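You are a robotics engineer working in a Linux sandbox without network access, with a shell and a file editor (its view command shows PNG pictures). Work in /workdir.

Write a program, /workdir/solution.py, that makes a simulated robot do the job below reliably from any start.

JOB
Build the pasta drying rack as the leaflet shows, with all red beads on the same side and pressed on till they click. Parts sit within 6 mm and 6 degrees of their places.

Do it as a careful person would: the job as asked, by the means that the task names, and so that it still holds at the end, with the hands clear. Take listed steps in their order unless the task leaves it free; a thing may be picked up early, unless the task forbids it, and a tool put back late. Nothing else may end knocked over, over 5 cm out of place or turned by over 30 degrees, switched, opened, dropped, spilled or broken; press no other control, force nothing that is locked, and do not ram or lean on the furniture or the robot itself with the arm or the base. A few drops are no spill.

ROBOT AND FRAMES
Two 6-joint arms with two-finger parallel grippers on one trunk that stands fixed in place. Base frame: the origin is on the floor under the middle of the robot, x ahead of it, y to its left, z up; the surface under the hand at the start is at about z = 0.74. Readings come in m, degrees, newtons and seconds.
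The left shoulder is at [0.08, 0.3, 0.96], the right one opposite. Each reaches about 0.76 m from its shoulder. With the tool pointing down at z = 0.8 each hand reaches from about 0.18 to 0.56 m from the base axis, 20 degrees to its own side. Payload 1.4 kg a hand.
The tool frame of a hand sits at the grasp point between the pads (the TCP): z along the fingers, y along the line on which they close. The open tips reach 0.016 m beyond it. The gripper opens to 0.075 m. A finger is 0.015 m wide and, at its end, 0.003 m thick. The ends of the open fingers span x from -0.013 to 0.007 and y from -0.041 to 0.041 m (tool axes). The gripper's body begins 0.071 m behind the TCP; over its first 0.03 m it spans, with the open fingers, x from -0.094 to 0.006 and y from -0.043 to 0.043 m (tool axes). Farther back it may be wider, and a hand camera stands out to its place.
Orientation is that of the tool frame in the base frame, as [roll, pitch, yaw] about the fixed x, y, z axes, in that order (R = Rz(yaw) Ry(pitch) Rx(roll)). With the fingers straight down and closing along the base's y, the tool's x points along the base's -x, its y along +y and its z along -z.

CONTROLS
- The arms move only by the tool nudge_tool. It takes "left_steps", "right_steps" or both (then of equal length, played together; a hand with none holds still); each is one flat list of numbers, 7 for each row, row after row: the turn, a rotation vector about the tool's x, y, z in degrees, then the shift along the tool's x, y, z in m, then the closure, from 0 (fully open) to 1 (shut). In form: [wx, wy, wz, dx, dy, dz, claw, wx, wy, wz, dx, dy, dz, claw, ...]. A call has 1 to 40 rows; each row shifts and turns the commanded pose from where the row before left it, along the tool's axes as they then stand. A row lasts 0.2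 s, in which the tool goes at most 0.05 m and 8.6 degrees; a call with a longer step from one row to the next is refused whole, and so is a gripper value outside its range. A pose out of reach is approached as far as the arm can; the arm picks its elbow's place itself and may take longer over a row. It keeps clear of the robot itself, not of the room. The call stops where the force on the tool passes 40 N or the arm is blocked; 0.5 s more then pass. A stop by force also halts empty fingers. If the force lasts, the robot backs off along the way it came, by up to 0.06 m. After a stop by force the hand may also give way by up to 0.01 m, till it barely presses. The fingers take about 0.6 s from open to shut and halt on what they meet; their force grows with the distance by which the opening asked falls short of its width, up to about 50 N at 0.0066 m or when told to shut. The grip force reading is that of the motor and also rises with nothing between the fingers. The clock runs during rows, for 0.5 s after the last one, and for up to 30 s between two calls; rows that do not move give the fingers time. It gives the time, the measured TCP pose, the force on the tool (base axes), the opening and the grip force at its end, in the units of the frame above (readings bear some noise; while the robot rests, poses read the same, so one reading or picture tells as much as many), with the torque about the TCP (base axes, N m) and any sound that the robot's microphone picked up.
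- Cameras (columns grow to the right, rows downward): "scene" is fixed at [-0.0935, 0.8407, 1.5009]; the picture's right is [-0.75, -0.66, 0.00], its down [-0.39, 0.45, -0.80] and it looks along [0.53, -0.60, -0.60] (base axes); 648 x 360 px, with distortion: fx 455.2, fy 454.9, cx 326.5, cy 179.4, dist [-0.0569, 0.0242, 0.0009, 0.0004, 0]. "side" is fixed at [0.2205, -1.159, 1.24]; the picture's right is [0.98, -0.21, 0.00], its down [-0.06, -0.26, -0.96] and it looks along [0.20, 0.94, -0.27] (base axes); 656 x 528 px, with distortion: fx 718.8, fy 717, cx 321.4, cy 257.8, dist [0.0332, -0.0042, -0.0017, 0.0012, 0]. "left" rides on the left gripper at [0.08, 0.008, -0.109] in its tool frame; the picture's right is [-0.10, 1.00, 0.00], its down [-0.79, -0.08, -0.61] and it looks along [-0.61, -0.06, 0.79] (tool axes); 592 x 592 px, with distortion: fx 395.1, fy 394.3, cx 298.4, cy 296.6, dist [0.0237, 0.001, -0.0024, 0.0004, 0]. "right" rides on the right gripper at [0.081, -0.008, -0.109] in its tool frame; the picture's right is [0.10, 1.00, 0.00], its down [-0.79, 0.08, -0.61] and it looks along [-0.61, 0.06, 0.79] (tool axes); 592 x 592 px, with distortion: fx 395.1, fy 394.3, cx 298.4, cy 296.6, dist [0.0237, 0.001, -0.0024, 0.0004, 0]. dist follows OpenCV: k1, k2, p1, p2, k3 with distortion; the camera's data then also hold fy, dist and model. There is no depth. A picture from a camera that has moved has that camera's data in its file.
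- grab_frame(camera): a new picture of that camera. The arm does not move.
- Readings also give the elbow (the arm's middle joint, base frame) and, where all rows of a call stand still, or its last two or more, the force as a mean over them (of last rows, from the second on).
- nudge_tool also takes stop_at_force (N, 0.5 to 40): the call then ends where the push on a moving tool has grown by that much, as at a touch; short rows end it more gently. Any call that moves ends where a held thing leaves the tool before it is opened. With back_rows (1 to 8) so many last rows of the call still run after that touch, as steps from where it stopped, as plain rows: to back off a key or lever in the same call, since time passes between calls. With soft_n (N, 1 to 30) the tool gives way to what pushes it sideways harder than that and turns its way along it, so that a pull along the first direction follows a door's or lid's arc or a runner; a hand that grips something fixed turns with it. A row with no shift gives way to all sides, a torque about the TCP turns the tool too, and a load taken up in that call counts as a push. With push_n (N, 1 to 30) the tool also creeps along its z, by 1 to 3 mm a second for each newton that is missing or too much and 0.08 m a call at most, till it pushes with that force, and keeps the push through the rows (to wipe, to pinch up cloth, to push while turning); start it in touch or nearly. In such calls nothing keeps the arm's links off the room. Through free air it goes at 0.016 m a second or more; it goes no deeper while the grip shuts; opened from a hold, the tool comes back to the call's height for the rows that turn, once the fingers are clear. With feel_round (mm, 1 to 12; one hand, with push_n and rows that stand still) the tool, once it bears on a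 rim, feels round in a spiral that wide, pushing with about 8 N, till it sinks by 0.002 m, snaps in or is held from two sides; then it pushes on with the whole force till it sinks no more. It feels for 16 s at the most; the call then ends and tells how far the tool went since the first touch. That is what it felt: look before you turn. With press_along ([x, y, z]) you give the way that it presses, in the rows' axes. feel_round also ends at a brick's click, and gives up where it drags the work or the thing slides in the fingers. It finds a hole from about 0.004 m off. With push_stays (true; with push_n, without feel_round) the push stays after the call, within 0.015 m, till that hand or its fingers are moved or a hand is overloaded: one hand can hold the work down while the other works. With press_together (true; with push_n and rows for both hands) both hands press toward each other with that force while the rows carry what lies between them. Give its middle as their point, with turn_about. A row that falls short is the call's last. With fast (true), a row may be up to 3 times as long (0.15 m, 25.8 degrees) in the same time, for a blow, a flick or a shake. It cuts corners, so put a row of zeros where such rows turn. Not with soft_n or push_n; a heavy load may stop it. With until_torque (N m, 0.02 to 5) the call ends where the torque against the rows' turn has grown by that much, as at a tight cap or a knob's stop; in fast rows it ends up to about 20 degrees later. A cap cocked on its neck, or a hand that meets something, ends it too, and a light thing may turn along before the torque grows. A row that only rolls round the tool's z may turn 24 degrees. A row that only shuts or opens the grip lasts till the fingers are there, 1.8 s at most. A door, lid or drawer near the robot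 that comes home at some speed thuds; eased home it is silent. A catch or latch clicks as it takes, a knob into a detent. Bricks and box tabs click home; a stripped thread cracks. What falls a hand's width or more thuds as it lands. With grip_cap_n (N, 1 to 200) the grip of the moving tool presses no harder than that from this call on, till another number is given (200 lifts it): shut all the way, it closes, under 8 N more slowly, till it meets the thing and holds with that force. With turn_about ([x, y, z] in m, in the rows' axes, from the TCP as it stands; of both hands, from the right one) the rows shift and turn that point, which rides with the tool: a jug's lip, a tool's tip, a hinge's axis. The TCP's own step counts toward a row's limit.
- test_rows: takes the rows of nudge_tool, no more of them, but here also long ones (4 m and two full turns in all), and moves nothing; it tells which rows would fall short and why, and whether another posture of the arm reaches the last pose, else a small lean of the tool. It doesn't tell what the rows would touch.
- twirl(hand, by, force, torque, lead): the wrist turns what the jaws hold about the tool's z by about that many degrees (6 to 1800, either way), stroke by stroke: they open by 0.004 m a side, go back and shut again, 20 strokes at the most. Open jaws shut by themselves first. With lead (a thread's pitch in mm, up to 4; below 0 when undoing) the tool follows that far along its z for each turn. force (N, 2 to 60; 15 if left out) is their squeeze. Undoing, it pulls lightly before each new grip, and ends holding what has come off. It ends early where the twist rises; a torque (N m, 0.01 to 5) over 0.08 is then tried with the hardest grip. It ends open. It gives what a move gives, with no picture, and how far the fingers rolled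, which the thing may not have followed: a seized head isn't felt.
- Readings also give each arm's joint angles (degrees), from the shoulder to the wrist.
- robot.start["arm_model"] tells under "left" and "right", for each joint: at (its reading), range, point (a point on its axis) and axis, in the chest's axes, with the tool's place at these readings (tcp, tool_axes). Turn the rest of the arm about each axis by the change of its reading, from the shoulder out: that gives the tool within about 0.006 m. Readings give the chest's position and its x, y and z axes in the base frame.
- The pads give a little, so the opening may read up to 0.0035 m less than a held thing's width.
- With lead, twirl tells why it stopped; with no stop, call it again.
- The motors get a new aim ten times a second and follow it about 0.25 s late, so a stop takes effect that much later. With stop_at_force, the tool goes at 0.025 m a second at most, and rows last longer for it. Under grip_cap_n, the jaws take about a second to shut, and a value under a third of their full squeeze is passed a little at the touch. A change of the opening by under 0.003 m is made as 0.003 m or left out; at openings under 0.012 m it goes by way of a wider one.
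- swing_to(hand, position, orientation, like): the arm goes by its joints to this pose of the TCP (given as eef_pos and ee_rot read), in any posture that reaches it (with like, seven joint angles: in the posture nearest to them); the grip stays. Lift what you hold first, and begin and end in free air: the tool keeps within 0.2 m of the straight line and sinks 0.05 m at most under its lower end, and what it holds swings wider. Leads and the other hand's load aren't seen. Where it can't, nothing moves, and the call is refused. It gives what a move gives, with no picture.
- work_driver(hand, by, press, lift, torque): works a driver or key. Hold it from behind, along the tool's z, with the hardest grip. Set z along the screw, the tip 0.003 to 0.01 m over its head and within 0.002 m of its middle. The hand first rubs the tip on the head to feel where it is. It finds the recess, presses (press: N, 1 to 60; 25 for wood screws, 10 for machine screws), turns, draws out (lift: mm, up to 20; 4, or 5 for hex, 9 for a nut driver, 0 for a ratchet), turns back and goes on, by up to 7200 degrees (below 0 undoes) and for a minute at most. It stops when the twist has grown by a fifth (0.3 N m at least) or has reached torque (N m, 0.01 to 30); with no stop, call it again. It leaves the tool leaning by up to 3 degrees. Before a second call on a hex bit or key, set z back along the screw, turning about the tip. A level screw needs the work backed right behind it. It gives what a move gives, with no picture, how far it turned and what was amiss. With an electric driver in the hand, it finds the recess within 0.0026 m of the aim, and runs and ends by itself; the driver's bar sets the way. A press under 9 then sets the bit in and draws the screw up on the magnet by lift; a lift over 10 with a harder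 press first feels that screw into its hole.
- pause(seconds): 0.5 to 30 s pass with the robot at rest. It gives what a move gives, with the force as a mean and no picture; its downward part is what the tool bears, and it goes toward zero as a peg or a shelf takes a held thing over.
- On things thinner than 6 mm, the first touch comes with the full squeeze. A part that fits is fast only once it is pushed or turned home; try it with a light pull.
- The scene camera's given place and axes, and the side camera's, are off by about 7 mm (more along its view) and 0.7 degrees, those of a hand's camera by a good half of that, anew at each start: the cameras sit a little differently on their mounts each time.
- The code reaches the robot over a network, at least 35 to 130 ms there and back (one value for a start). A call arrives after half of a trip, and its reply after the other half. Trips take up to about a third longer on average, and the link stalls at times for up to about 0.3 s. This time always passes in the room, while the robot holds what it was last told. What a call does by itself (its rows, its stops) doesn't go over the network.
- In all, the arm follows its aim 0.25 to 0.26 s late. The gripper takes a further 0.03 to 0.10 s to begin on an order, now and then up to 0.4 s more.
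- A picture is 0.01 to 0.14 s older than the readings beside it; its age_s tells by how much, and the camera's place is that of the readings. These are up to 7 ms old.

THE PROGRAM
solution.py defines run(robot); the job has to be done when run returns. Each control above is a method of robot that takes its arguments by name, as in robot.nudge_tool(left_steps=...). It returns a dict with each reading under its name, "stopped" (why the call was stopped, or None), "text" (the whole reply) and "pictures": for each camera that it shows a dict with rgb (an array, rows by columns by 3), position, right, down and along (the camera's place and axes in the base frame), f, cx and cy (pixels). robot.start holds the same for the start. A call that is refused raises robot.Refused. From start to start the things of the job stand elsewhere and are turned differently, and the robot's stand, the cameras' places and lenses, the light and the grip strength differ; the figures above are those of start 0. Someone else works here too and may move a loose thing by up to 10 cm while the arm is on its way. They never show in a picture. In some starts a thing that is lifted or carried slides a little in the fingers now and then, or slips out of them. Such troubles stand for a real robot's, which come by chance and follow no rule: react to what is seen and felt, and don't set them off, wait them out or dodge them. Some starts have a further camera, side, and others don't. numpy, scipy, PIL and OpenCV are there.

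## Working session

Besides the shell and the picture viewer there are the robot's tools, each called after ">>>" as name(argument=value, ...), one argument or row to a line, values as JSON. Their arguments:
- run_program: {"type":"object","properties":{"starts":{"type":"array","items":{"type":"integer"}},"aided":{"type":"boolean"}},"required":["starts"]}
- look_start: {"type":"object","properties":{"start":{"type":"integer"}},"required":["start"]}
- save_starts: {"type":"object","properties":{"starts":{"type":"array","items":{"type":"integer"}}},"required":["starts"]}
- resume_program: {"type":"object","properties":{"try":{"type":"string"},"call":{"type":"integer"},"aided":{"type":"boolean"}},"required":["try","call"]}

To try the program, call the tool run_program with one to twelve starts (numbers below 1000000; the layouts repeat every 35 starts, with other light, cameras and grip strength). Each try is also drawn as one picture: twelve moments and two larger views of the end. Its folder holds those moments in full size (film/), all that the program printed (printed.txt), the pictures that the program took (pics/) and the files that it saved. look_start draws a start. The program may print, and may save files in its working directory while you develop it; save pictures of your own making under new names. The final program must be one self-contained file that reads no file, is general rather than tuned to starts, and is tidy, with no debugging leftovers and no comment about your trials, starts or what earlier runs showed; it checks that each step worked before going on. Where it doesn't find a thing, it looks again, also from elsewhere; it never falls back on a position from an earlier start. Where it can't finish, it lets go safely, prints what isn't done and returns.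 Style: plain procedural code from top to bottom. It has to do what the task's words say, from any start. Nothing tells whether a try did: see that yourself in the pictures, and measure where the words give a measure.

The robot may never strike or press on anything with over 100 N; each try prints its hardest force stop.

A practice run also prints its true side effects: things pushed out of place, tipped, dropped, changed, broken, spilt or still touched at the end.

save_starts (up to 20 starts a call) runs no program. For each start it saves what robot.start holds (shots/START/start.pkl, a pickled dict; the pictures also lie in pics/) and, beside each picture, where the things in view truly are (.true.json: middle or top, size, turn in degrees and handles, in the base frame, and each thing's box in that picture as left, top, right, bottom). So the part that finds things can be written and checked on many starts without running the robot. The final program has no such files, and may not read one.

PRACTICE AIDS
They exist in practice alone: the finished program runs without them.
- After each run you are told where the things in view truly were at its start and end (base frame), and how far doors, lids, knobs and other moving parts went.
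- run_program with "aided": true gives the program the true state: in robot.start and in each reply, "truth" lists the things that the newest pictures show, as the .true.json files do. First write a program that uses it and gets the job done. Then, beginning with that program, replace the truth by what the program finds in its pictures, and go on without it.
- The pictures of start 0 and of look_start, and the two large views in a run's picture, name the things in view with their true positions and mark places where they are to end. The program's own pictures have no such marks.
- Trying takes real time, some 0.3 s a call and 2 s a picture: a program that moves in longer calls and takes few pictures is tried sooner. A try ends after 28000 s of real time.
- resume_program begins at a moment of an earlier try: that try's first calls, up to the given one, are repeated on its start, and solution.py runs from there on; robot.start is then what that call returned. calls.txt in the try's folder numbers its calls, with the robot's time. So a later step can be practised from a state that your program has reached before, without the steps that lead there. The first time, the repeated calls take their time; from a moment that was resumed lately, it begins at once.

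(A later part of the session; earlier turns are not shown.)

```bash
cd /workdir && cat src/j_*.py src/k_*.py
```

```text
# ---------------------------------------------------------------- looking

KINDS = ('foot', 'cradle', 'leaflet', 'holder', 'strip', 'tray')
LOOKOUTS = {'right': [[7, -22, 103, 79, 17, 23], [-24, -5, 102, 43, 39, -85], [8, 1, 90, 69, 39, -96],
                      [-10, -25, 108, 72, 33, 5], [11, -1, 98, 69, 49, 67], [-15, -5, 100, 70, 15, -60]],
            'left': [[21, -25, 110, 77, -32, 31], [-24, -24, 103, 70, 8, -57], [-12, -18, 103, 73, 14, -55],
                     [22, -14, 102, 70, -13, 63], [29, -4, 111, 68, -57, -95], [24, -4, 90, 73, 2, 60]]}


def follow(pictures, names, watched):
    """Takes in pictures. A watched thing that fits badly is sought farther off. Tells which ones are seen."""
    def points_of(name, seen):
        return sum(seen[part][1] for part in family(name) if part in seen)

    def share_of(name, shares):
        weights = np.array([1 - 20 / (points_of(name, seen) + 20) for seen in shares])
        return weights @ [overall({part: seen[part] for part in family(name) if part in seen}) for seen in shares] / max(sum(weights), 0.1)

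    for name in watched:
        loosen(name, 0.05)
    before, loosened = snapshot(), []
    first = [observe(picture, names) for picture in pictures]
    best = first, snapshot()
    for name, times in itertools.product(watched, (1, 4)):
        old, points = share_of(name, best[0]), [points_of(name, seen) for seen in first]
        if old < 0.66 and any(points):
            restore(before)
            for entry in loosened + [(name, times)]:
                loosen(*entry)
            shares = [observe(pictures[i], names) for i in np.argsort(points)[::-1]]
            if share_of(name, shares) > max(0.5, old + 0.13 + 0.02 * times):
                best, loosened = (shares, snapshot()), loosened + [(name, times)]
    restore(best[1])
    return [name for name in watched if share_of(name, best[0]) >= 0.42]


def look(cameras, names):
    """Takes pictures of these things, with what they stand on and what stands there too. Tells which are seen."""
    pictures, watched = list(map(take_picture, cameras)), list(dict.fromkeys(part for name in names for part in lineage(name)))
    seen = follow(pictures, [name for name in fitted() if lineage(name)[0] in watched], [name for name in watched if name != 'tray'])
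    return seen + follow(list(map(hues, pictures)), ['tray'], ['tray']) if 'tray' in watched else seen


def leave_start(hand):
    """Takes a hand out from among the things, the way that leaves it the most room."""
    start, around, balls = where(hand), obstacles(hand, other=False), hand_balls(0.075)

    def merit(goal):
        path, room = straight(hand, start, goal, 0.01)
        return np.mean([min(0.04, clearance(arm_balls(hand, q, balls), around)) for q in path]) - (room < 3)

    ways = unit(state['random'].normal(size=(150, 3)) + [-0.7, 0, 0.3])
    slide(hand, max((shift(*way * 0.07) @ start for way in sorted(ways, key=lambda way: way[0])), key=merit))


def survey():
    """Finds all things from postures high above the table, and with them the errors of arms and cameras."""
    pictures = [take_picture(camera, state['robot'].start) for camera in state['lenses'] if camera not in HANDS]
    for hand, wanted in (('right', KINDS[:4]), ('left', KINDS), ('right', KINDS)):
        if hand == 'left':
            leave_start(hand)
        elif wanted == KINDS and all(kind in frames for kind in KINDS):
            break
        arms[hand]['closure'] = 1.0
        for count, q in enumerate(LOOKOUTS[hand], 1):
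            travel(hand, np.array(q, float), 0.04)
            pictures.append(take_picture(hand))
            if hand == 'left':
                observe(pictures[-1], fitted())
            for kind in KINDS if count >= 3 else ():
                if kind not in frames:
                    find(kind, pictures)
            if count >= 3 and all(kind in frames for kind in wanted):
                break
        travel(hand, PARK[hand], 0.04)
    missing = [kind for kind in KINDS if kind not in frames]
    if missing:
        raise Failed('not found: ' + ', '.join(missing))


def view_rows(hand, q, names):
    """What a look from these joint angles would tell, as rows of measurements of deviation 1."""
    now, lens = arms[hand]['q'], state['lenses'][hand]
    arms[hand]['q'] = q - joint_errors(hand, q)
    picture, (robot, balls) = {'camera': hand + ' camera', 'lens': lens}, robot_screens()
    links_to = {name: relative(name, hand + ' camera') for name in names}
    edges = visible_edges(picture, {name: T for name, (T, _) in links_to.items()},
                          robot + screens_of(name for name in things() if name not in names), balls)
    arms[hand]['q'] = now
    rows = [np.zeros((1, len(state['cov'])))]
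    for name, (points, directions) in edges.items():
        _, normals, slopes = edge_pixels(lens, links_to[name][0], points, directions)
        slopes = np.einsum('na,nam->nm', normals, slopes) / (0.6 * max(1, len(points) / 20) ** 0.5)
        slopes = np.vstack([np.eye(7)[0], np.c_[slopes[:, 6] * swell_of(name), slopes[:, :6]]])
        rows.append(np.linalg.qr(slopes, 'r')[1:, 1:] @ links_to[name][1])
    return np.vstack(rows)


def doubt_left(H, rows):
    shared = H @ state['cov'] @ rows.T
    return np.trace(H @ state['cov'] @ H.T - shared @ np.linalg.solve(rows @ state['cov'] @ rows.T + np.eye(len(rows)), shared.T))


def take_view(hand, name, other=None, point=np.eye(4), tolerance=spread(1, 1), keep_clear=(), times=1):
    """Takes a hand's camera to where it tells best how a frame on one thing lies, or lies to another thing, after
    they have moved by so many times their play. The other hand must stay free to go through the poses in keep_clear."""
    random, second, names = state['random'], OTHER[hand], [name, other] if other else [name]
    target, around, tool = (where(name) @ point)[:3, 3], obstacles(hand), tool_balls(hand)
    for T in keep_clear:
        around['arm'] = np.vstack([around['arm'], moved_balls(T, tool_balls(second))[::-2],
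                                   link_balls(links(second, joints_for(second, T)[0]))[::2]])
    views, now = [], true_joints(hand)
    for _ in range(5000):
        way = unit(random.normal(size=3) + unit(target - SHOULDER[hand][:3, 3]) + [0, 0, -0.5])
        side = unit(np.cross(way, random.normal(size=3)))
        eye = pose(np.c_[np.cross(side, way), side, way], target - way * random.uniform(0.15, 0.35))
        q, room = joints_for(hand, eye @ rot_y(17) @ rot_x(random.uniform(-15, 15)) @ shift(-0.08, 0, 0.109))
        if room > 5 and clearance(arm_balls(hand, q, tool), around) > 0.035:
            views.append(q)
        if len(views) == 90:
            break
    views += [now] * int(clearance(arm_balls(hand, now, tool), around) > 0.025)
    saved = snapshot()
    loosen(name, times)
    if other:
        loosen(frames[other]['parent'] or other, times)
    for arm in arms.values():
        passing = np.arange(6, 12) + arm['place'].start
        state['cov'][passing, passing] += (PASSING * times) ** 2
    H = adjoint(inverse(point)) @ relative(name, other)[1] / tolerance[:, None]
    known = view_rows(second, true_joints(second), names) / 2
    costs = [doubt_left(H, np.vstack([known, view_rows(hand, q, names)])) * (1 + length((q - now) * LEVERS)) for q in views]
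    restore(saved)
    for index in np.argsort(costs)[:3]:
        try:
            return None if views[index] is now else travel(hand, views[index])
        except NoWay:
            pass
    raise Failed('the %s camera has no view of the %s' % (hand, name))


# ---------------------------------------------------------------- taking and leaving things

BACK = shift(0, 0, -0.06)
WEIGHTS = {'upright': ((0, 0, 0.16), 1.3), 'tray': ((0, 0, 0), 0.8), 'rod': ((0.11, 0, 0), 0.22)}


def raised(T, height):
    return shift(0, 0, height) @ T


def choose(options, width, ignore=(), most=np.inf):
    """Of options (cost, hand, tool poses, plan), the plan that best keeps the arm from its limits and from things."""
    around, fingers, rated = {hand: obstacles(hand, ignore, False) for hand in HANDS}, hand_balls(width), []
    for cost, hand, poses, plan in options:
        found = list(itertools.takewhile(lambda entry: entry[1] > 2, (joints_for(hand, T) for T in poses)))
        if len(found) == len(poses):
            rated.append((cost + sum(math.exp(-room / 7) for _, room in found), hand, poses, [q for q, _ in found], plan))
    least, best = most, None
    for cost, hand, poses, postures, plan in sorted(rated, key=lambda entry: entry[0]):
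        for T, q in zip(poses, postures):
            if cost < least:
                balls = arm_balls(hand, q, fingers)
                # The farther a part is from the fingertips, the less exactly its place is known.
                room = (gaps(balls, around[hand]) / (0.002 + 0.06 * length(balls[:, :3] - T[:3, 3]).clip(0, 0.2))).min()
                cost += 2 * math.exp(-2 * room) if room > 0 else np.inf
        if cost < least:
            least, best = cost, plan
    log('choose', round(least, 2), len(rated))
    if best is None:
        raise NoWay('no arm can do it from there')
    return best


def park(hand):
    arms[hand]['closure'] = 1.0
    travel(hand, PARK[hand])


def go(hand, T, then=()):
    """Takes the tool to a pose, from where it will go on to others. An idle arm that is in the way is parked."""
    other, tool = OTHER[hand], tool_balls(hand)
    q, room = joints_for(hand, T)
    if room < 0.5:
        raise NoWay('a place is out of reach')
    if not held(other):
        theirs = obstacles(hand)['arm']
        if min(between_arms(arm_balls(hand, joints_for(hand, U)[0], tool), theirs) for U in (T, *then)) < 0.03:
            park(other)
    try:
        travel(hand, q)
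    except NoWay:
        if held(other):
            raise
        park(other)
        travel(hand, q)


def watch(hands, *names):
    """Looks with the hands' cameras, and makes sure that each thing is seen."""
    seen = look(hands, names)
    for name in names:
        if name not in seen:
            raise Unseen(name)


def approach(hand, name, grip, opening, tolerance, back=BACK):
    """Brings the open fingers round a thing; grip is the tool's pose in the thing's frame."""
    near = grip @ shift(*back[:3, 3] * 0.47)
    arms[hand]['closure'] = 1 - opening / 0.075
    go(hand, where(name) @ grip @ back, [where(name) @ grip])
    watch([hand], name)
    arms[hand]['way out'] = where(name) @ grip @ back
    slide(hand, where(name) @ near)
    watch([hand], name)
    settle(hand, where(name) @ near, tolerance * 2)
    slide(hand, where(name) @ grip, 0.006)
    settle(hand, where(name) @ grip, tolerance)
    watch([hand], name)
    if not settle(hand, where(name) @ grip, tolerance) and not settle(hand, where(name) @ grip, tolerance * 1.6):
        raise Failed('the fingers do not get round the ' + name)


def bear(hand, name):
    """Lets the arm allow for the weight of what it holds, or for none."""
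    middle, weight = WEIGHTS.get(name and name.split()[0], ((0, 0, 0), 0))
    arms[hand]['load'] = apply(frames[name]['pose'] if name else np.eye(4), middle), np.array([0, 0, -weight])
    arms[hand]['trim'] = np.zeros(6)


def pinch(hand, name, width):
    set_fingers(hand, 0)
    arms[hand]['held width'] = arms[hand]['width']
    log('  width', arms[hand]['width'])
    if not width - 0.004 < arms[hand]['width'] < width + 0.003:
        raise Failed('the fingers missed the ' + name)


def clasp(hand, name, grip, flat):
    """Lets a thing that the fingers have pinched ride on the hand."""
    frames[name]['taken from'] = frames[name]['parent'], frames[name]['pose']
    set_play(name, spread([0.7, 1, 0.7], [1.5, 1, 1.5]), grip)
    loosen(name, 1)
    attach(name, hand)
    insist(name, hand, np.eye(4), spread([50, 0.2, 50], [0.2 if flat else 50, 50, 0.2 if flat else 50]), grip)
    set_play(name, spread([2, 0.3, 2], [0.7, 3, 0.7]), grip)
    bear(hand, name)
    arms[hand]['way out'] = None


def let_go(hand, name, parent, opening, way_out):
    attach(name, parent)
    bear(hand, None)
    arms[hand]['way out'] = way_out
    set_fingers(hand, opening)


def withdraw(hand):
    """Takes a hand back out of the tight place that it is in, if any."""
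    if arms[hand].get('way out') is not None:
        slide(hand, arms[hand]['way out'])
        arms[hand]['way out'] = None


def holding(name, T):
    """The tool's pose that puts the held thing at T."""
    return T @ inverse(frames[name]['pose'])


def miss_of(name, T, point=np.eye(4)):
    """How far a frame on a thing is from T, in mm and degrees."""
    return twist_of(inverse(T) @ where(name) @ point) / spread(1, 1)


def enter(hand, name, point, mouth, check):
    """Puts a frame on the held thing into the opening at mouth(), whose x axis leads in. Joints that start from
    rest jerk, so it takes a run-up. Runs that end short of the opening show how to correct the aim."""
    aim, gains = np.zeros(6), itertools.chain([0.9, 0.6, 0.5], itertools.repeat(0.35))

    def tool_for(depth):
        return holding(name, mouth() @ shift(depth * MM, 0, 0) @ from_twist((aim + aside) * spread(1, 1)) @ inverse(point))

    def run_to(depth):
        start, near = tool_for(-25), tool_for(-10)
        path = straight(hand, where(hand), start, 0.008)[0]
        glide(hand, path + path[-1:] + straight(hand, start, near, 0.005)[0] + straight(hand, near, tool_for(depth), 0.003)[0])

    def rehearse():
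        run_to(-3)
        miss = miss_of(name, mouth() @ shift(-3 * MM, 0, 0), point)
        aim[:] = np.clip(aim - next(gains) * (miss - aside), [-5] * 3 + [-1] * 3, [5] * 3 + [1] * 3)

    def looked(pushed):
        check(pushed)
        return miss_of(name, mouth(), point)

    for attempt, (y, z) in enumerate(((0, 0), (0, 0), (0, 1.3), (0, -1.3), (1.3, 0), (-1.3, 0))):
        aside = np.array([0, y, z, 0, 0, 0])
        for _ in range(1 if attempt else 3):
            rehearse()
        for _ in range(3):
            surprise = length((miss_of(name, mouth(), point) - looked(0))[1:3])
            log('  surprise', surprise.round(1))
            rehearse()
            if surprise < 0.8:
                break
        run_to(8)
        log('  pushed', miss_of(name, mouth(), point).round(1))
        miss = looked(1)
        log('  seen', miss.round(1), 'aim', aim.round(1))
        if 1 < miss[0] < 5 and length(miss[1:3]) < 1.5:
            slide(hand, tool_for(11), 0.003)
            miss = looked(1)
            log('  seen', miss.round(1))
        if miss[0] > 5 and length(miss[1:3]) < 2.5:
            return
    raise Failed('the %s does not go in' % name)
```

```bash
cd /workdir && cat src/l_*.py src/m_*.py src/n_*.py
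```

```text
# ---------------------------------------------------------------- the foot

def outline(half_x, half_y):
    """Balls along the edge of a flat thing."""
    return np.array([(x, y, 4, 0) for x in np.linspace(-half_x, half_x, 15) for y in np.linspace(-half_y, half_y, 9)
                     if abs(x) == half_x or abs(y) == half_y]) * MM


def on_the_table(name):
    """The blocks that a thing may meet when it is drawn over the table."""
    around = obstacles('left', family(name), False)
    return {key: around[key][1:] for key in ('into', 'half', 'round')} | {'arm': None}


def site_cost(T, around):
    """How awkward it is to build on a foot at T: the holes must be in reach, and the wrists need room at the parts."""
    x, y = T[:2, 3]
    bearing = math.atan2(y, x) / DEG
    beads, heads = (abs(apply(inverse(T), [where(name)[:3, 3] for name in names])) for names in (BEADS, RODS))
    gap = clearance(moved_balls(T, outline(134.3, 73.7)), around)
    return (math.exp((0.015 - gap) / 0.008) + math.exp((math.hypot(x, y) - 0.625) / 0.025)
            + math.exp((0.175 - beads[:, 1].min()) / 0.017) + math.exp((0.065 - length((heads[:, :2] - 0.115).clip(0)).min()) / 0.02)
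            + (((heading(T) - bearing + 12) % 180 - 90) / 12) ** 2 + ((bearing - 5) / 20) ** 2)


def drag_way(name, goal, edge):
    """Poses on a way over the table that keeps a thing clear of the others, or None."""
    around, start, ways = on_the_table(name), where(name), []
    turn = (heading(goal) - heading(start) + 180) % 360 - 180
    shares = np.linspace(0, 1, int(max(length((goal - start)[:2, 3]) / 0.006, abs(turn) / 2)) + 3)
    for bow in [np.zeros(2)] + list(state['random'].normal(size=(60, 2)) * 0.04):
        way = [on_table(*start[:2, 3] + (goal - start)[:2, 3] * share + bow * math.sin(share * math.pi), heading(start) + turn * share)
               for share in shares]
        room = [clearance(moved_balls(T, edge), around) for T in way]
        ways.append((min(min(room) - min(0.02, room[0], room[-1]), 0) - 0.02 * length(bow), way))
    spare, way = max(ways, key=lambda entry: entry[0])
    return way if spare > -0.008 else None


def draw(name, goal, grips, edge, opening):
    """Takes hold of a thing and draws it over the table toward a goal, as far as one grip allows.
    The grips are given as the tool's pose on the thing and the width between the fingers."""
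    options, ways = [], filter(None, (drag_way(name, goal @ rot_z(flip), edge) for flip in (0, 180)))
    for whole, share, hand, (grip, width) in itertools.product(ways, (1, 0.7, 0.4), HANDS, grips):
        way = whole[:math.ceil(len(whole) * share)]
        poses = [way[i] @ grip for i in np.linspace(0, len(way) - 1, 5).astype(int)] + [way[i] @ grip @ BACK for i in (0, -1)]
        options.append((len(whole) / 10 + 5 * (1 - share), hand, poses, (hand, grip, width, way)))
    hand, grip, width, way = choose(options, opening, [name])
    park(OTHER[hand])
    approach(hand, name, grip, opening, spread(2.5, [1.5, 3, 1.5]))
    pinch(hand, name, width)
    hold = inverse(where(name)) @ where(hand)
    attach(name, hand)
    try:
        glide(hand, [joints_for(hand, T @ hold)[0] for T in way[1:]])
    finally:
        let_go(hand, name, None, opening, where(hand) @ BACK)
        put_on_table(name, where(name), 6, 3)
    withdraw(hand)
    take_view(hand, name)
    watch([hand], name)


def set_up_foot():
    """Draws the foot to where both arms can work on the rack, if it does not stand well."""
    grips = [(shift(side * SOCKET * MM, 0, 0.045) @ rot_z(turn) @ rot_y(180 - pitch), 0.0386 if turn % 180 else 0.0524)
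             for side, turn, pitch in itertools.product((-1, 1), range(0, 360, 90), range(-30, 61, 10))]
    for _ in range(5):
        around, now = on_the_table('foot'), where('foot')
        sites = [on_table(x, y, math.atan2(y, x) / DEG + turn) for x in np.arange(0.46, 0.7, 0.01)
                 for y in np.arange(-0.3, 0.3, 0.01) for turn in (66, 72, 78, 84, 90)]
        costs = [site_cost(T, around) + length((T - now)[:2, 3]) * 2 for T in sites]
        log('site', round(site_cost(now, around), 2), round(min(costs), 2), sites[np.argmin(costs)][:2, 3], round(heading(sites[np.argmin(costs)])))
        if site_cost(now, around) < min(costs) + 0.7:
            return
        draw('foot', sites[np.argmin(costs)], grips, outline(134.3, 73.7), 0.072)


# ---------------------------------------------------------------- the uprights

def socket(side):
    """The seat in the foot's right socket (-1) or left one (1)."""
    return shift(math.copysign(SOCKET * MM, side * where('foot')[1, 0]), 0, PLATE_TOP * MM)


def socket_poses(side, flip, grip):
    seat = where('foot') @ socket(side) @ rot_z(flip)
    return [seat @ grip, seat @ grip @ BACK, raised(seat, 0.06) @ grip]


def take_upright(side):
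    options = []
    for name, hand, turn, along, pitch, flip in itertools.product(UPRIGHTS, HANDS, (90, -90), np.arange(0, 0.1, 0.015),
                                                                  range(10, 91, 10), (0, 180)):
        if frames[name]['parent'] != 'foot':
            grip = shift(0, 0, 0.217) @ rot_z(turn) @ shift(-along, 0, 0) @ rot_y(180 - pitch)
            poses = [where(name) @ grip, where(name) @ grip @ BACK, raised(where(name), 0.05) @ grip]
            options.append((along * 25, hand, poses + socket_poses(side, flip, grip), (name, hand, grip)))
    name, hand, grip = choose(options, 0.036)
    approach(hand, name, grip, 0.036, spread([2, 0.8, 2], [1, 3, 1]))
    pinch(hand, name, 0.016)
    clasp(hand, name, grip, True)
    slide(hand, holding(name, where(name) @ shift(0, 0, 0.05)))
    watch([hand], name)
    return name


def fit_upright(side):
    """Stands an upright in a socket."""
    name = in_hand(UPRIGHTS) or take_upright(side)
    hand = carrier(name)
    eye, grip = OTHER[hand], inverse(frames[name]['pose'])
    seat = socket(side) @ rot_z(choose([(0, hand, socket_poses(side, flip, grip), flip) for flip in (0, 180)], 0.036))

    def above(height):
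        return where('foot') @ seat @ shift(0, 0, height * MM)

    go(hand, holding(name, above(60)), [holding(name, above(0)) @ BACK])
    take_view(eye, name, 'foot', np.eye(4), spread([1, 1, 3], 2), [holding(name, above(0)) @ BACK])
    watch([eye, hand], name, 'foot')
    arms[hand]['way out'] = holding(name, above(60))
    slide(hand, holding(name, above(45)), 0.005)
    for height in (42, 37, 32, 26, 12, 0, -6):
        if height > 20:
            settle(hand, above(height), spread([0.6, 0.6, 1.5], 1), frames[name]['pose'])
        else:
            slide(hand, holding(name, above(height)), 0.004)
        watch([eye], name, 'foot')
        log(' ', height, miss_of(name, above(0)).round(1))
        if miss_of(name, above(max(height, 0)))[2] > 9:
            raise Failed('the %s is caught on its socket' % name)
    if miss_of(name, above(0))[2] > 4:
        raise Failed('the %s does not go down' % name)
    let_go(hand, name, 'foot', 0.036, where(hand) @ BACK)
    set_play(name, spread(0.5, [1, 1, 1.5]))
    loosen(name, 1)
    withdraw(hand)
    watch([eye, hand], name, 'foot')
    miss = miss_of(name, above(0))
    log('upright', miss.round(1))
    if abs(miss).max() > 3.5:
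        raise Failed('the %s does not stand in its socket' % name)
    insist(name, 'foot', seat, spread(0.3, 0.5))
    set_play(name, spread(0.15, 0.4))


# ---------------------------------------------------------------- the tray

TILTS = (0, 8, 16, 24)      # far from the shoulder the hand has to lean, and the tray tips with it


def tray_grips():
    """Grips on the tray's walls, each with how much its weight twists it between the pads."""
    for wall, across in zip((0, 90, 180, 270), (54.5, 77.5) * 2):
        for along, turn, pitch in itertools.product((0, -25, 25), (0, 180), range(-30, 61, 10)):
            tips = rot_z(wall) @ shift(along * MM, across * MM, (7.5 + 0.08 * abs(pitch)) * MM) @ rot_z(turn)
            yield tips @ rot_y(180 - pitch) @ shift(0, 0, -0.015), abs(along) / 50 + across / 100


def tipped(grip, tilt, height=0):
    """A turn of the tray that lifts its far side, about a line so many mm up the gripped wall."""
    x, y, _ = grip[:3, 1] * (grip[:3, 1] @ grip[:3, 3])
    wall = round(math.atan2(-x, y) / math.pi * 2) * 90
    hinge = rot_z(wall) @ shift(0, (78 if wall % 180 else 55) * MM, height * MM)
    return hinge @ rot_x(-tilt) @ inverse(hinge)


def tray_place(flip=0, out=0, height=0):
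    """The tray's pose so many mm toward the robot from its place, and above it."""
    return where('foot') @ shift(0, math.copysign(out * MM, -where('foot')[0, 1]), (PLATE_TOP + height) * MM) @ rot_z(flip)


def laying(hand, grips):
    """Options for the way to lay the tray down, for each of these grips."""
    for flip in (0, 180):
        places = [tray_place(flip, out, height) for out, height in ((0, 4), (0, 45), (50, 45), (90, 45), (150, 45))]
        for grip, tilt in itertools.product(grips, TILTS):
            yield tilt / 12, hand, list(places @ (tipped(grip, tilt) @ grip)), (flip, tilt)


def bring_tray_near():
    """Draws the tray to a free place in front of the left shoulder, with a long wall toward it."""
    around, edge, now = on_the_table('tray'), outline(78, 55), where('tray')
    sites = {(reach, bearing): raised(SHOULDER['left'], TABLE - 0.96) @ rot_z(bearing) @ shift(reach, 0, 0) @ rot_z(90)
             for reach in np.arange(0.36, 0.6, 0.02) for bearing in range(-40, 50, 3)}

    def cost(key):
        gap = clearance(moved_balls(sites[key], edge), around)
        return math.exp((0.02 - gap) / 0.01) + math.exp((key[0] - 0.48) / 0.04) + 4 * length((sites[key] - now)[:2, 3])

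    draw('tray', sites[min(sites, key=cost)], [(grip, 0.002) for grip, _ in tray_grips()], edge, 0.02)


def taking_tray():
    """Options for a grip that takes the tray from where it is and can lay it on the foot."""
    T = where('tray')
    for (grip, twist), hand in itertools.product(tray_grips(), HANDS):
        leans = [(tilt, tipped(grip, tilt, 13)) for tilt in TILTS]
        leans = [(tilt, lean) for tilt, lean in leans if joints_for(hand, T @ lean @ grip)[1] > 2]
        for (tilt, lean), (cost, _, poses, _) in itertools.product(leans, laying(hand, [grip]) if leans else ()):
            taking = [raised(T, 0.004) @ lean @ grip, T @ lean @ grip @ BACK, raised(T, 0.05) @ lean @ grip]
            yield twist + cost + tilt / 12, hand, taking + poses, (hand, grip, lean, tilt)


def take_tray():
    for most in (4, 5, 6, np.inf):
        try:
            hand, grip, lean, tilt = choose(taking_tray(), 0.02, ['tray'], most)
            break
        except NoWay:
            if most == np.inf or frames['tray']['parent']:
                raise
            bring_tray_near()
    log('tilt', tilt)
    approach(hand, 'tray', lean @ grip, 0.02, spread([3, 2, 2], [1.5, 3, 1.5]))
    pinch(hand, 'tray', 0.002)
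    frames['tray']['pose'] = frames['tray']['pose'] @ lean
    clasp(hand, 'tray', grip, True)
    slide(hand, raised(where(hand), 0.05))
    watch([hand], 'tray')


def place_tray():
    """Lays the tray on the middle of the foot."""
    if not in_hand(['tray']):
        take_tray()
    hand = carrier('tray')
    eye, grip = OTHER[hand], inverse(frames['tray']['pose'])
    flip, tilt = choose(laying(hand, [grip]), 0.02)
    log('tilt', tilt)

    def tray_at(out, height):
        return tray_place(flip, out, height) @ tipped(grip, tilt)

    way = [holding('tray', tray_at(out, height)) for out, height in ((150, 45), (70, 45), (0, 45), (0, 0))]
    go(hand, way[0], way)
    watch([hand], 'tray')
    slide(hand, holding('tray', tray_at(0, 45)), 0.007)
    arms[hand]['way out'] = where(hand)
    for height in (40, 10, 2, -2):
        watch([hand], 'tray', 'foot')
        log(' ', height, miss_of('tray', tray_at(0, 0)).round(1))
        slide(hand, holding('tray', tray_at(0, height)), 0.005)
        if height > 0:
            settle(hand, tray_at(0, height), spread([1.2, 1.2, 2], 1.2), frames['tray']['pose'])
    let_go(hand, 'tray', 'foot', 0.015 + tilt / 4000, raised(where(hand), 0.04))
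    frames['tray']['pose'] = frames['tray']['pose'] @ tipped(grip, -tilt)
    set_play('tray', spread([3, 3, 0], [0, 0, 1.5]))
    loosen('tray', 1)
    insist('tray', 'foot', inverse(where('foot')) @ tray_place(flip), spread([50, 50, 0.3], [0.2, 0.2, 50]))
    withdraw(hand)
    watch([hand], 'tray')
    take_view(eye, 'tray', 'foot')
    watch([eye], 'tray')
    miss = miss_of('tray', tray_place(flip))
    log('tray', miss.round(1))
    if length(miss[:2]) > 3.5 or abs(miss[5]) > 3.5:
        raise Failed('the tray is off the middle')
```

```bash
cd /workdir && cat src/o_*.py src/p_*.py src/q_*.py
```

```text
# ---------------------------------------------------------------- the rods

TIP = shift(ROD_TIP * MM, 0, 0)
HOME = ROD_TIP - HEAD_HALF      # how far the tip lies beyond the first crossbar's outer face in the end
HALFWAY, NEAR_SECOND, THROUGH = 100, 188, 228       # where the grip may be changed, and before and in the second crossbar


def bars():
    """The right upright and the left one."""
    return sorted(UPRIGHTS, key=lambda name: where(name)[1, 3])


def hole(upright, index):
    """The mouth of a hole on a crossbar's right face, in the upright's frame, with x leading in. Hole 0 is farthest."""
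    leftward = where(upright)[1, 0] > 0
    return rot_z(0 if leftward else 180) @ shift(-BAR_HALF * MM, HOLES[index] * MM, HOLE_HEIGHT * MM)


def rod_place(index, depth=HOME):
    """The pose of a rod whose tip is so many mm in, on the line through two holes."""
    first, second = (where(name) @ hole(name, index) for name in bars())
    x = unit(second[:3, 3] - first[:3, 3])
    y = unit(np.cross(first[:3, 2], x))
    return pose(np.c_[x, y, np.cross(x, y)], first[:3, 3]) @ shift((depth - ROD_TIP) * MM, 0, 0)


def rod_in(index):
    """The rod that is meant for a hole."""
    return next((name for name in RODS if frames[name].get('hole') == index), None)


def depth_of(name):
    return HOME + miss_of(name, rod_place(frames[name]['hole']))[0]


def rod_at(name, depth):
    return rod_place(frames[name]['hole'], depth) @ rot_x(frames[name]['spin'])


def shaken(times):
    """Allows for the rack and its parts having been pushed about, with the rods still in their holes."""
    for name, share in (('foot', 0.4), (UPRIGHTS[0], 1), (UPRIGHTS[1], 1)):
        loosen(name, times * share)
    for name in RODS:
        if frames[name].get('bars') == 2 and not carrier(name):
            loosen(name, times * 0.5)
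            for upright, along in zip(bars(), (HEAD_HALF, HEAD_HALF + 2 * SOCKET)):
                insist(name, upright, hole(upright, frames[name]['hole']) @ shift(0, 0, -0.4 * MM),
                       spread([1e3, 0.5, 0.5], 1e4), shift(along * MM, 0, 0))


def lay_rod(name, depth, unsure):
    """Takes in that a rod lies in its two holes, at a depth that is so many mm unsure."""
    put(name, bars()[1], inverse(where(bars()[1])) @ rod_place(frames[name]['hole'], depth), spread([unsure, 20, 20], [0, 5, 5]))
    set_play(name, spread([2, 0.3, 0.3], [0, 0.3, 0.3]), TIP)
    shaken(0)


def threading(index, last):
    """For each spin of the hand about the rod: the rod's poses on its way in, up to a depth."""
    places = [rod_place(index, depth) for depth in (-35, last / 2, last)]
    return {spin: [T @ rot_x(spin) for T in places] for spin in range(-120, 11, 10)}


def rod_grip(pitch, spin=0, along=-3):
    return rot_x(spin) @ shift(along * MM, 0, 0.003) @ rot_y(180 - pitch)


def grasp_rod(name, grip):
    approach('right', name, grip, 0.033, spread([1.2, 1, 1.2], [1.5, 2, 1]))
    pinch('right', name, 0.023 if grip[0, 3] < HEAD_HALF * MM else 0.012)
    clasp('right', name, grip, False)
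    insist(name, 'right', inverse(grip) @ TIP, spread([50, 1, 50], 50), TIP)


def take_rod(index):
    """Takes a rod by its head, or by its shaft where the head lies too near the trunk."""
    options, loose = [], [rod_in(index)] if rod_in(index) else [name for name in RODS if 'hole' not in frames[name]]
    for last, along, extra in ((THROUGH, -3, 0), (HALFWAY, -3, 2), (HALFWAY, 80, 2.5), (HALFWAY, 120, 3)):
        ways = threading(index, last)
        for name, pitch, spin in itertools.product(loose, range(-10, 51, 5), ways):
            grip, T = rod_grip(pitch, 0, along), where(name)
            poses = [T @ grip, T @ grip @ BACK, raised(T, 0.04) @ grip] + [U @ grip for U in ways[spin]]
            options.append((extra + abs(pitch - 35) / 40 - T[1, 3], 'right', poses, (name, grip)))
    name, grip = choose(options, 0.033)
    grasp_rod(name, grip)
    frames[name].update(hole=index, bars=0)
    slide('right', raised(where('right'), 0.04))
    watch(['right'], name)


def view_tip(name, times=1):
    """Takes the left camera to where it sees a held rod's tip and the next hole."""
    ahead = [holding(name, rod_at(name, depth)) for depth in np.linspace(depth_of(name) - 25, HOME, 5)]
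    arms['left']['closure'] = 1.0
    take_view('left', name, bars()[frames[name]['bars']], TIP, spread([1.5, 0.5, 0.5], 1), ahead, times)


def check_rod(name, pushed):
    """Looks at a held rod and the next hole. Before a push, it looks from more sides till the tip's place is sure."""
    passed = frames[name]['bars']
    upright, rubbed = bars()[min(passed, 1)], max(pushed, 0.25 * passed)
    loosen(name, 0.4 * rubbed)
    shaken(rubbed)
    watch(HANDS[::-1], name, upright)
    for _ in range(0 if pushed else 2):
        log('  doubt', (doubt(name, upright, TIP)[1:3] / MM).round(1))
        if length(doubt(name, upright, TIP)[1:3]) < 0.75 * MM:
            break
        view_tip(name, 0.1)
        watch(['left'], name, upright)


def advance(name, depth, new_view=False):
    slide('right', holding(name, rod_at(name, depth)), 0.006)
    if new_view:
        view_tip(name)
    check_rod(name, 0.7)
    log('  at', depth, miss_of(name, rod_at(name, depth) @ TIP, TIP).round(1))
    if length(miss_of(name, rod_at(name, depth))[:3]) > 13:
        raise Failed('the %s is stuck' % name)


def leave_rod(name):
    """Lets go of a rod that is through one crossbar or both."""
    depth, passed = min(HOME, depth_of(name)), frames[name]['bars']
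    way_out = shift(*-where(name)[:3, 0] * 0.04) @ where('right') if passed == 2 else where('right') @ BACK
    let_go('right', name, bars()[0], 0.033, way_out)
    if passed == 2:
        lay_rod(name, depth, 1.5)
    else:
        set_play(name, spread([2, 0.5, 0.5], [0, 3, 3]), shift((ROD_TIP - depth + BAR_HALF) * MM, 0, 0))
        loosen(name, 2)
    withdraw('right')


def start_rod(name):
    """Puts a held rod through the first crossbar, and leaves it there if the grip does not suit the rest of the way."""
    by_head = inverse(frames[name]['pose'])[0, 3] < 2 * HEAD_HALF * MM
    frames[name]['spin'], last = choose([(extra, 'right', [holding(name, T) for T in way], (spin, last))
                                         for last, extra in ((HALFWAY, 2), (THROUGH, 0))[:1 + by_head]
                                         for spin, way in threading(frames[name]['hole'], last).items()], 0.033)
    log('spin', frames[name]['spin'], last)
    before = holding(name, rod_at(name, -35))
    go('right', before, [holding(name, rod_at(name, depth)) for depth in (last / 2, last)])
    view_tip(name)
    check_rod(name, 1)
    arms['right']['way out'] = before
    enter('right', name, TIP, lambda: rod_at(name, 0) @ TIP, lambda pushed: check_rod(name, pushed))
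    advance(name, 30)
    advance(name, HALFWAY)
    frames[name]['bars'] = 1
    if last == HALFWAY:
        leave_rod(name)


def retake_rod(name):
    """Takes the head of a rod that hangs in the first crossbar, and brings the rod into line."""
    watch(HANDS[::-1], name)
    frames[name]['spin'] = miss_of(name, rod_place(frames[name]['hole']))[3]
    places = [where(name), rod_at(name, NEAR_SECOND), rod_at(name, THROUGH)]
    grips = [(abs(pitch - 40) / 40, rod_grip(pitch, spin)) for pitch in range(20, 71, 10) for spin in range(-90, 91, 10)]
    grasp_rod(name, choose([(cost, 'right', [places[0] @ grip @ BACK] + [T @ grip for T in places], grip)
                            for cost, grip in grips], 0.033, [name]))
    view_tip(name)
    check_rod(name, 0.5)
    slide('right', holding(name, where(name) @ shift(min(0, NEAR_SECOND - depth_of(name)) * MM, 0, 0)), 0.004)
    advance(name, depth_of(name))


def finish_rod(name):
    """Puts a rod that is through the first crossbar through the second one, and leaves it there."""
    if not carrier(name):
        retake_rod(name)
    advance(name, NEAR_SECOND, True)
    enter('right', name, TIP, lambda: rod_at(name, 2 * SOCKET) @ TIP, lambda pushed: check_rod(name, pushed))
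    frames[name]['bars'] = 2
    around, fingers = obstacles('right'), hand_balls(arms['right']['width'])
    advance(name, max(depth for depth in range(THROUGH, HOME + 3) if depth == THROUGH
                      or gaps(moved_balls(holding(name, rod_at(name, depth)), fingers), around).min() > -0.003))
    leave_rod(name)


def head_grip(index):
    """The tool's pose on the head of a rod in the rack, in the rod's frame: as nearly in line as the arm allows."""
    options, T = [], rod_place(index)
    for pitch, spin in itertools.product(range(40, 91, 10), range(-150, 31, 15)):
        grip = rot_x(spin) @ shift(-0.009, 0, 0.002) @ rot_y(180 - pitch)
        poses = [T @ shift(-0.004, 0, 0) @ grip, T @ grip @ BACK, T @ shift(-0.05, 0, 0) @ grip]
        options.append((press_cost('right', poses[0], T[:3, 0]), 'right', poses, grip))
    return choose(options, 0.032)


def is_home(index, allowed):
    """Whether a rod's head is surely within so many mm of the crossbar."""
    return HOME - depth_of(rod_in(index)) + doubt(rod_in(index), bars()[0])[0] / MM < allowed


def push_home(index, allowed):
    """Pushes a rod's head against the crossbar with the fingertips, unless it is seen to be within so many mm of it."""
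    name, grip = rod_in(index), head_grip(index)
    tips = apply(grip, [-0.002, 0, 0.016])

    def tool_for(beyond):
        return rod_place(index, HOME + beyond - HEAD_HALF) @ shift(*-tips) @ grip

    for beyond in (3, 5, 7, None):
        shaken(1)
        take_view('left', name, bars()[0], np.eye(4), spread([0.5, 3, 3], 5), [tool_for(7)])
        watch(['left'], name, bars()[0])
        log('home', index, miss_of(name, rod_place(index)).round(1), round(doubt(name, bars()[0])[0] / MM, 1))
        if is_home(index, allowed):
            return
        if beyond is None:
            raise Failed('the %s does not go home' % name)
        arms['right']['closure'] = 0.95
        go('right', tool_for(-45), [tool_for(0)])
        watch(['right'], name, bars()[0])
        arms['right']['way out'] = tool_for(-45)
        slide('right', tool_for(beyond), 0.004)
        withdraw('right')
        lay_rod(name, HOME - 1, 5)


def push_back(indices, allowed):
    """Pushes back the rods that have crept out while the rack was worked on."""
    for index in indices:
        if not is_home(index, allowed):
            push_home(index, allowed)


def fit_rod(index):
    """Threads a rod through both crossbars."""
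    if not in_hand(RODS) and not (rod_in(index) and frames[rod_in(index)]['bars']):
        take_rod(index)
    name = rod_in(index)
    if frames[name]['bars'] == 0:
        start_rod(name)
    if frames[name]['bars'] == 1:
        finish_rod(name)
    push_home(index, 6)
    push_back(range(index), 9)


# ---------------------------------------------------------------- the beads

MOUTH = shift(BEAD_HALF * MM, 0, 0)
BEAD_DEPTH = 12         # how far a bead goes onto its rod


def press_cost(hand, T, way):
    """How ill an arm presses this way with its tool at T: by how far it gives, and how near its limits it is commanded."""
    q = joints_for(hand, T)[0]
    command = tool_at(hand, q + screws(links(hand, q)).T @ np.r_[way, np.cross(T[:3, 3], way)] * 22 / STIFFNESS)
    return length((command - T)[:3, 3]) * 20 + 2 * math.exp(-max(joints_for(hand, command)[1], -20) / 5)


def bead_place(rod, depth=BEAD_DEPTH):
    """The bead's pose so many mm onto a rod."""
    return where(rod) @ TIP @ rot_z(180) @ shift((depth - BEAD_HALF) * MM, 0, 0)


def capping(rod, grip):
    """Options for the left hand's spin about a rod, with a bead in this grip."""
    for spin in range(-30, 151, 15):
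        poses = [bead_place(rod, depth) @ rot_x(spin) @ grip for depth in (4, -40)]
        yield press_cost('left', poses[0], -where(rod)[:3, 0]), 'left', poses, spin


def take_bead(rod):
    options, loose = [], [name for name in BEADS if frames[name]['parent'] not in RODS]
    for pitch, lean in itertools.product(range(10, 51, 5), (0, 8, 16)):
        sin, cos, depth = math.sin(pitch * DEG), math.cos(pitch * DEG), 6.3 - lean / 10      # the tips clear the rails
        grip = rot_x(lean) @ shift((3 - 16 * sin) * MM, 0, (16 * cos + 7 * sin - depth) * MM) @ rot_y(180 - pitch)
        for name, slope, (cost, hand, poses, _) in itertools.product(loose, (20, 55), capping(rod, grip)):
            back = shift(*grip[:3, :3].T @ [-math.cos(slope * DEG), 0, math.sin(slope * DEG)] * 0.06)
            poses = [where(name) @ grip, where(name) @ grip @ back, raised(where(name), 0.015) @ grip] + poses
            options.append((cost + lean / 25 - where(name)[1, 3], hand, poses, (name, grip, back)))
    name, grip, back = choose(options, 0.033, ['strip'])
    approach('left', name, grip, 0.033, spread([0.9, 1, 0.9], [2, 2, 1.5]), back)
    pinch('left', name, 0.023)
    clasp('left', name, grip, False)
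    slide('left', raised(where('left'), 0.015), 0.004)
    watch(['left'], name)
    return name


def press_on(rod):
    """Presses bead and rod together in short pushes of growing force, till the bead clicks. The soft joints
    give the force: each arm is commanded as far beyond its place as that force would bend it."""
    axis, start = where(rod)[:3, 0], {hand: tool_at(hand, arms[hand]['q'], True) for hand in HANDS}
    outward = {'left': axis, 'right': -axis}
    ends = {hand: (inverse(where(hand)) @ where(rod) @ end)[:3, 3] for hand, end in zip(HANDS, (TIP, np.eye(4)))}

    def closer():
        return sum(outward[hand] @ (start[hand] - tool_at(hand, arms[hand]['q'], True))[:3, 3] for hand in HANDS)

    def command(hand, force):
        arms[hand]['load'] = ends[hand], outward[hand] * force
        return friction(hand, joints_for(hand, shift(*-outward[hand] * closer() / 2) @ start[hand], True)[0])[0]

    def press(forces):
        try:
            send({hand: [command(hand, force) for force in forces] for hand in HANDS}, fast=True)
        finally:
            for hand in HANDS:
                bear(hand, None)

    state['heard'] = ''
    press(np.linspace(0, 7, 8))
    for force in range(12, 34, 3):
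        try:
            press([8, 10, force, force, 10, 7, 7])
        except Failed:
            break
        if clicked() or closer() > 0.04:
            break
    log('press', clicked(), force, round(closer() / MM), *[(where(rod)[:3, :3].T @ (tool_at(hand, arms[hand]['q'], True) - start[hand])[:3, 3] / MM).round(1) for hand in HANDS])
    press(np.linspace(4, 0, 5))
    return clicked()


def clicked():
    return 'click' in state['heard'] or 'snap' in state['heard']


def fit_bead(index):
    """Presses a bead onto a rod's tip, while the other hand holds the rod's head against it."""
    rod = rod_in(index)
    if not in_hand(BEADS):
        push_back([index], 8)
    name = in_hand(BEADS) or take_bead(rod)
    spin = choose(capping(rod, inverse(frames[name]['pose'])), 0.033)

    def bead_at(depth):
        return bead_place(rod, depth) @ rot_x(spin)

    def check(pushed):
        loosen(name, 0.1 + 0.2 * pushed)
        shaken(0.3 + 0.7 * pushed)
        watch(HANDS[::-1], name, rod)

    go('left', holding(name, bead_at(-35)), [holding(name, bead_at(0))])
    approach('right', rod, head_grip(index), 0.032, spread([1.5, 0.8, 1.5], [1.5, 3, 1.5]))
    pinch('right', rod, 0.023)
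    check(1)
    arms['left']['way out'] = holding(name, bead_at(-35))
    enter('left', name, MOUTH, lambda: bead_at(BEAD_HALF), check)
    if not press_on(rod):
        raise Failed('the %s does not click' % name)
    let_go('left', name, rod, 0.033, shift(*where(rod)[:3, 0] * 0.04) @ where('left'))
    put(name, rod, inverse(where(rod)) @ bead_place(rod), spread([1, 0.3, 0.3], [0, 0.5, 0.5]))
    set_fingers('right', 0.032)
    for hand in HANDS:
        withdraw(hand)
    check(1)
    log('bead', miss_of(name, bead_place(rod)).round(1), miss_of(rod, rod_place(index)).round(1))


# ---------------------------------------------------------------- the job

def look_around(found):
    """Takes pictures from where the arms are, then from the lookouts, till found(pictures) holds."""
    pictures = [take_picture(camera) for camera in sorted(state['lenses'], key=lambda camera: camera != 'side')]
    if found(pictures):
        return True
    for count in range(0, 6, 2):
        for hand in HANDS:
            if not held(hand):
                for q in LOOKOUTS[hand][count:count + 2]:
                    travel(hand, np.array(q, float), 0.07)
                    pictures.append(take_picture(hand))
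                park(hand)
                if found(pictures + [take_picture('scene')]):
                    return True
    return False


def find_dropped(name, pictures):
    parent, T = frames[name]['taken from']
    return best_guess(name, [(1, picture, T) for picture in pictures[-3:]],
                      lambda T: put(name, parent, T, spread([5, 5, 1], 3)), pictures, 100)


def recover(trouble):
    """Gets the hands out of where a step has left them, and finds out where things are now."""
    for hand in HANDS:
        name = held(hand)
        if name and frames[name].get('bars'):
            leave_rod(name)
        elif name and arms[hand]['width'] < arms[hand]['held width'] * 0.5:
            log('DROPPED', name, where(name)[:3, 3])
            attach(name, None)
            frames[name]['lost'] = True
            bear(hand, None)
            checkpoint('dropped')
            slide(hand, raised(where(hand), 0.04))
            if not look_around(lambda pictures: find_dropped(name, pictures)):
                raise Failed('the %s was dropped' % name)
        elif not name and arms[hand].get('way out') is not None:
            set_fingers(hand, max(0.033, arms[hand]['width']))
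        withdraw(hand)
    if isinstance(trouble, Unseen):
        lowest = lineage(trouble.name)[0]
        if not carrier(lowest) and not look_around(lambda pictures: find_near(lowest, pictures)):
            raise Failed('the %s is not found again' % lowest)


def attempt(step, *arguments):
    for left in (3, 2, 1, 0):
        try:
            return step(*arguments)
        except Failed as trouble:
            log('TROUBLE', trouble)
            checkpoint('trouble')
            if not left:
                raise
            recover(trouble)


def steps():
    return ([(survey,), (set_up_foot,), (fit_upright, -1), (fit_upright, 1), (place_tray,)]
            + [(step, index) for step in (fit_rod, fit_bead) for index in range(6)]
            + [(push_back, range(6), 5)] + [(park, hand) for hand in HANDS])
```

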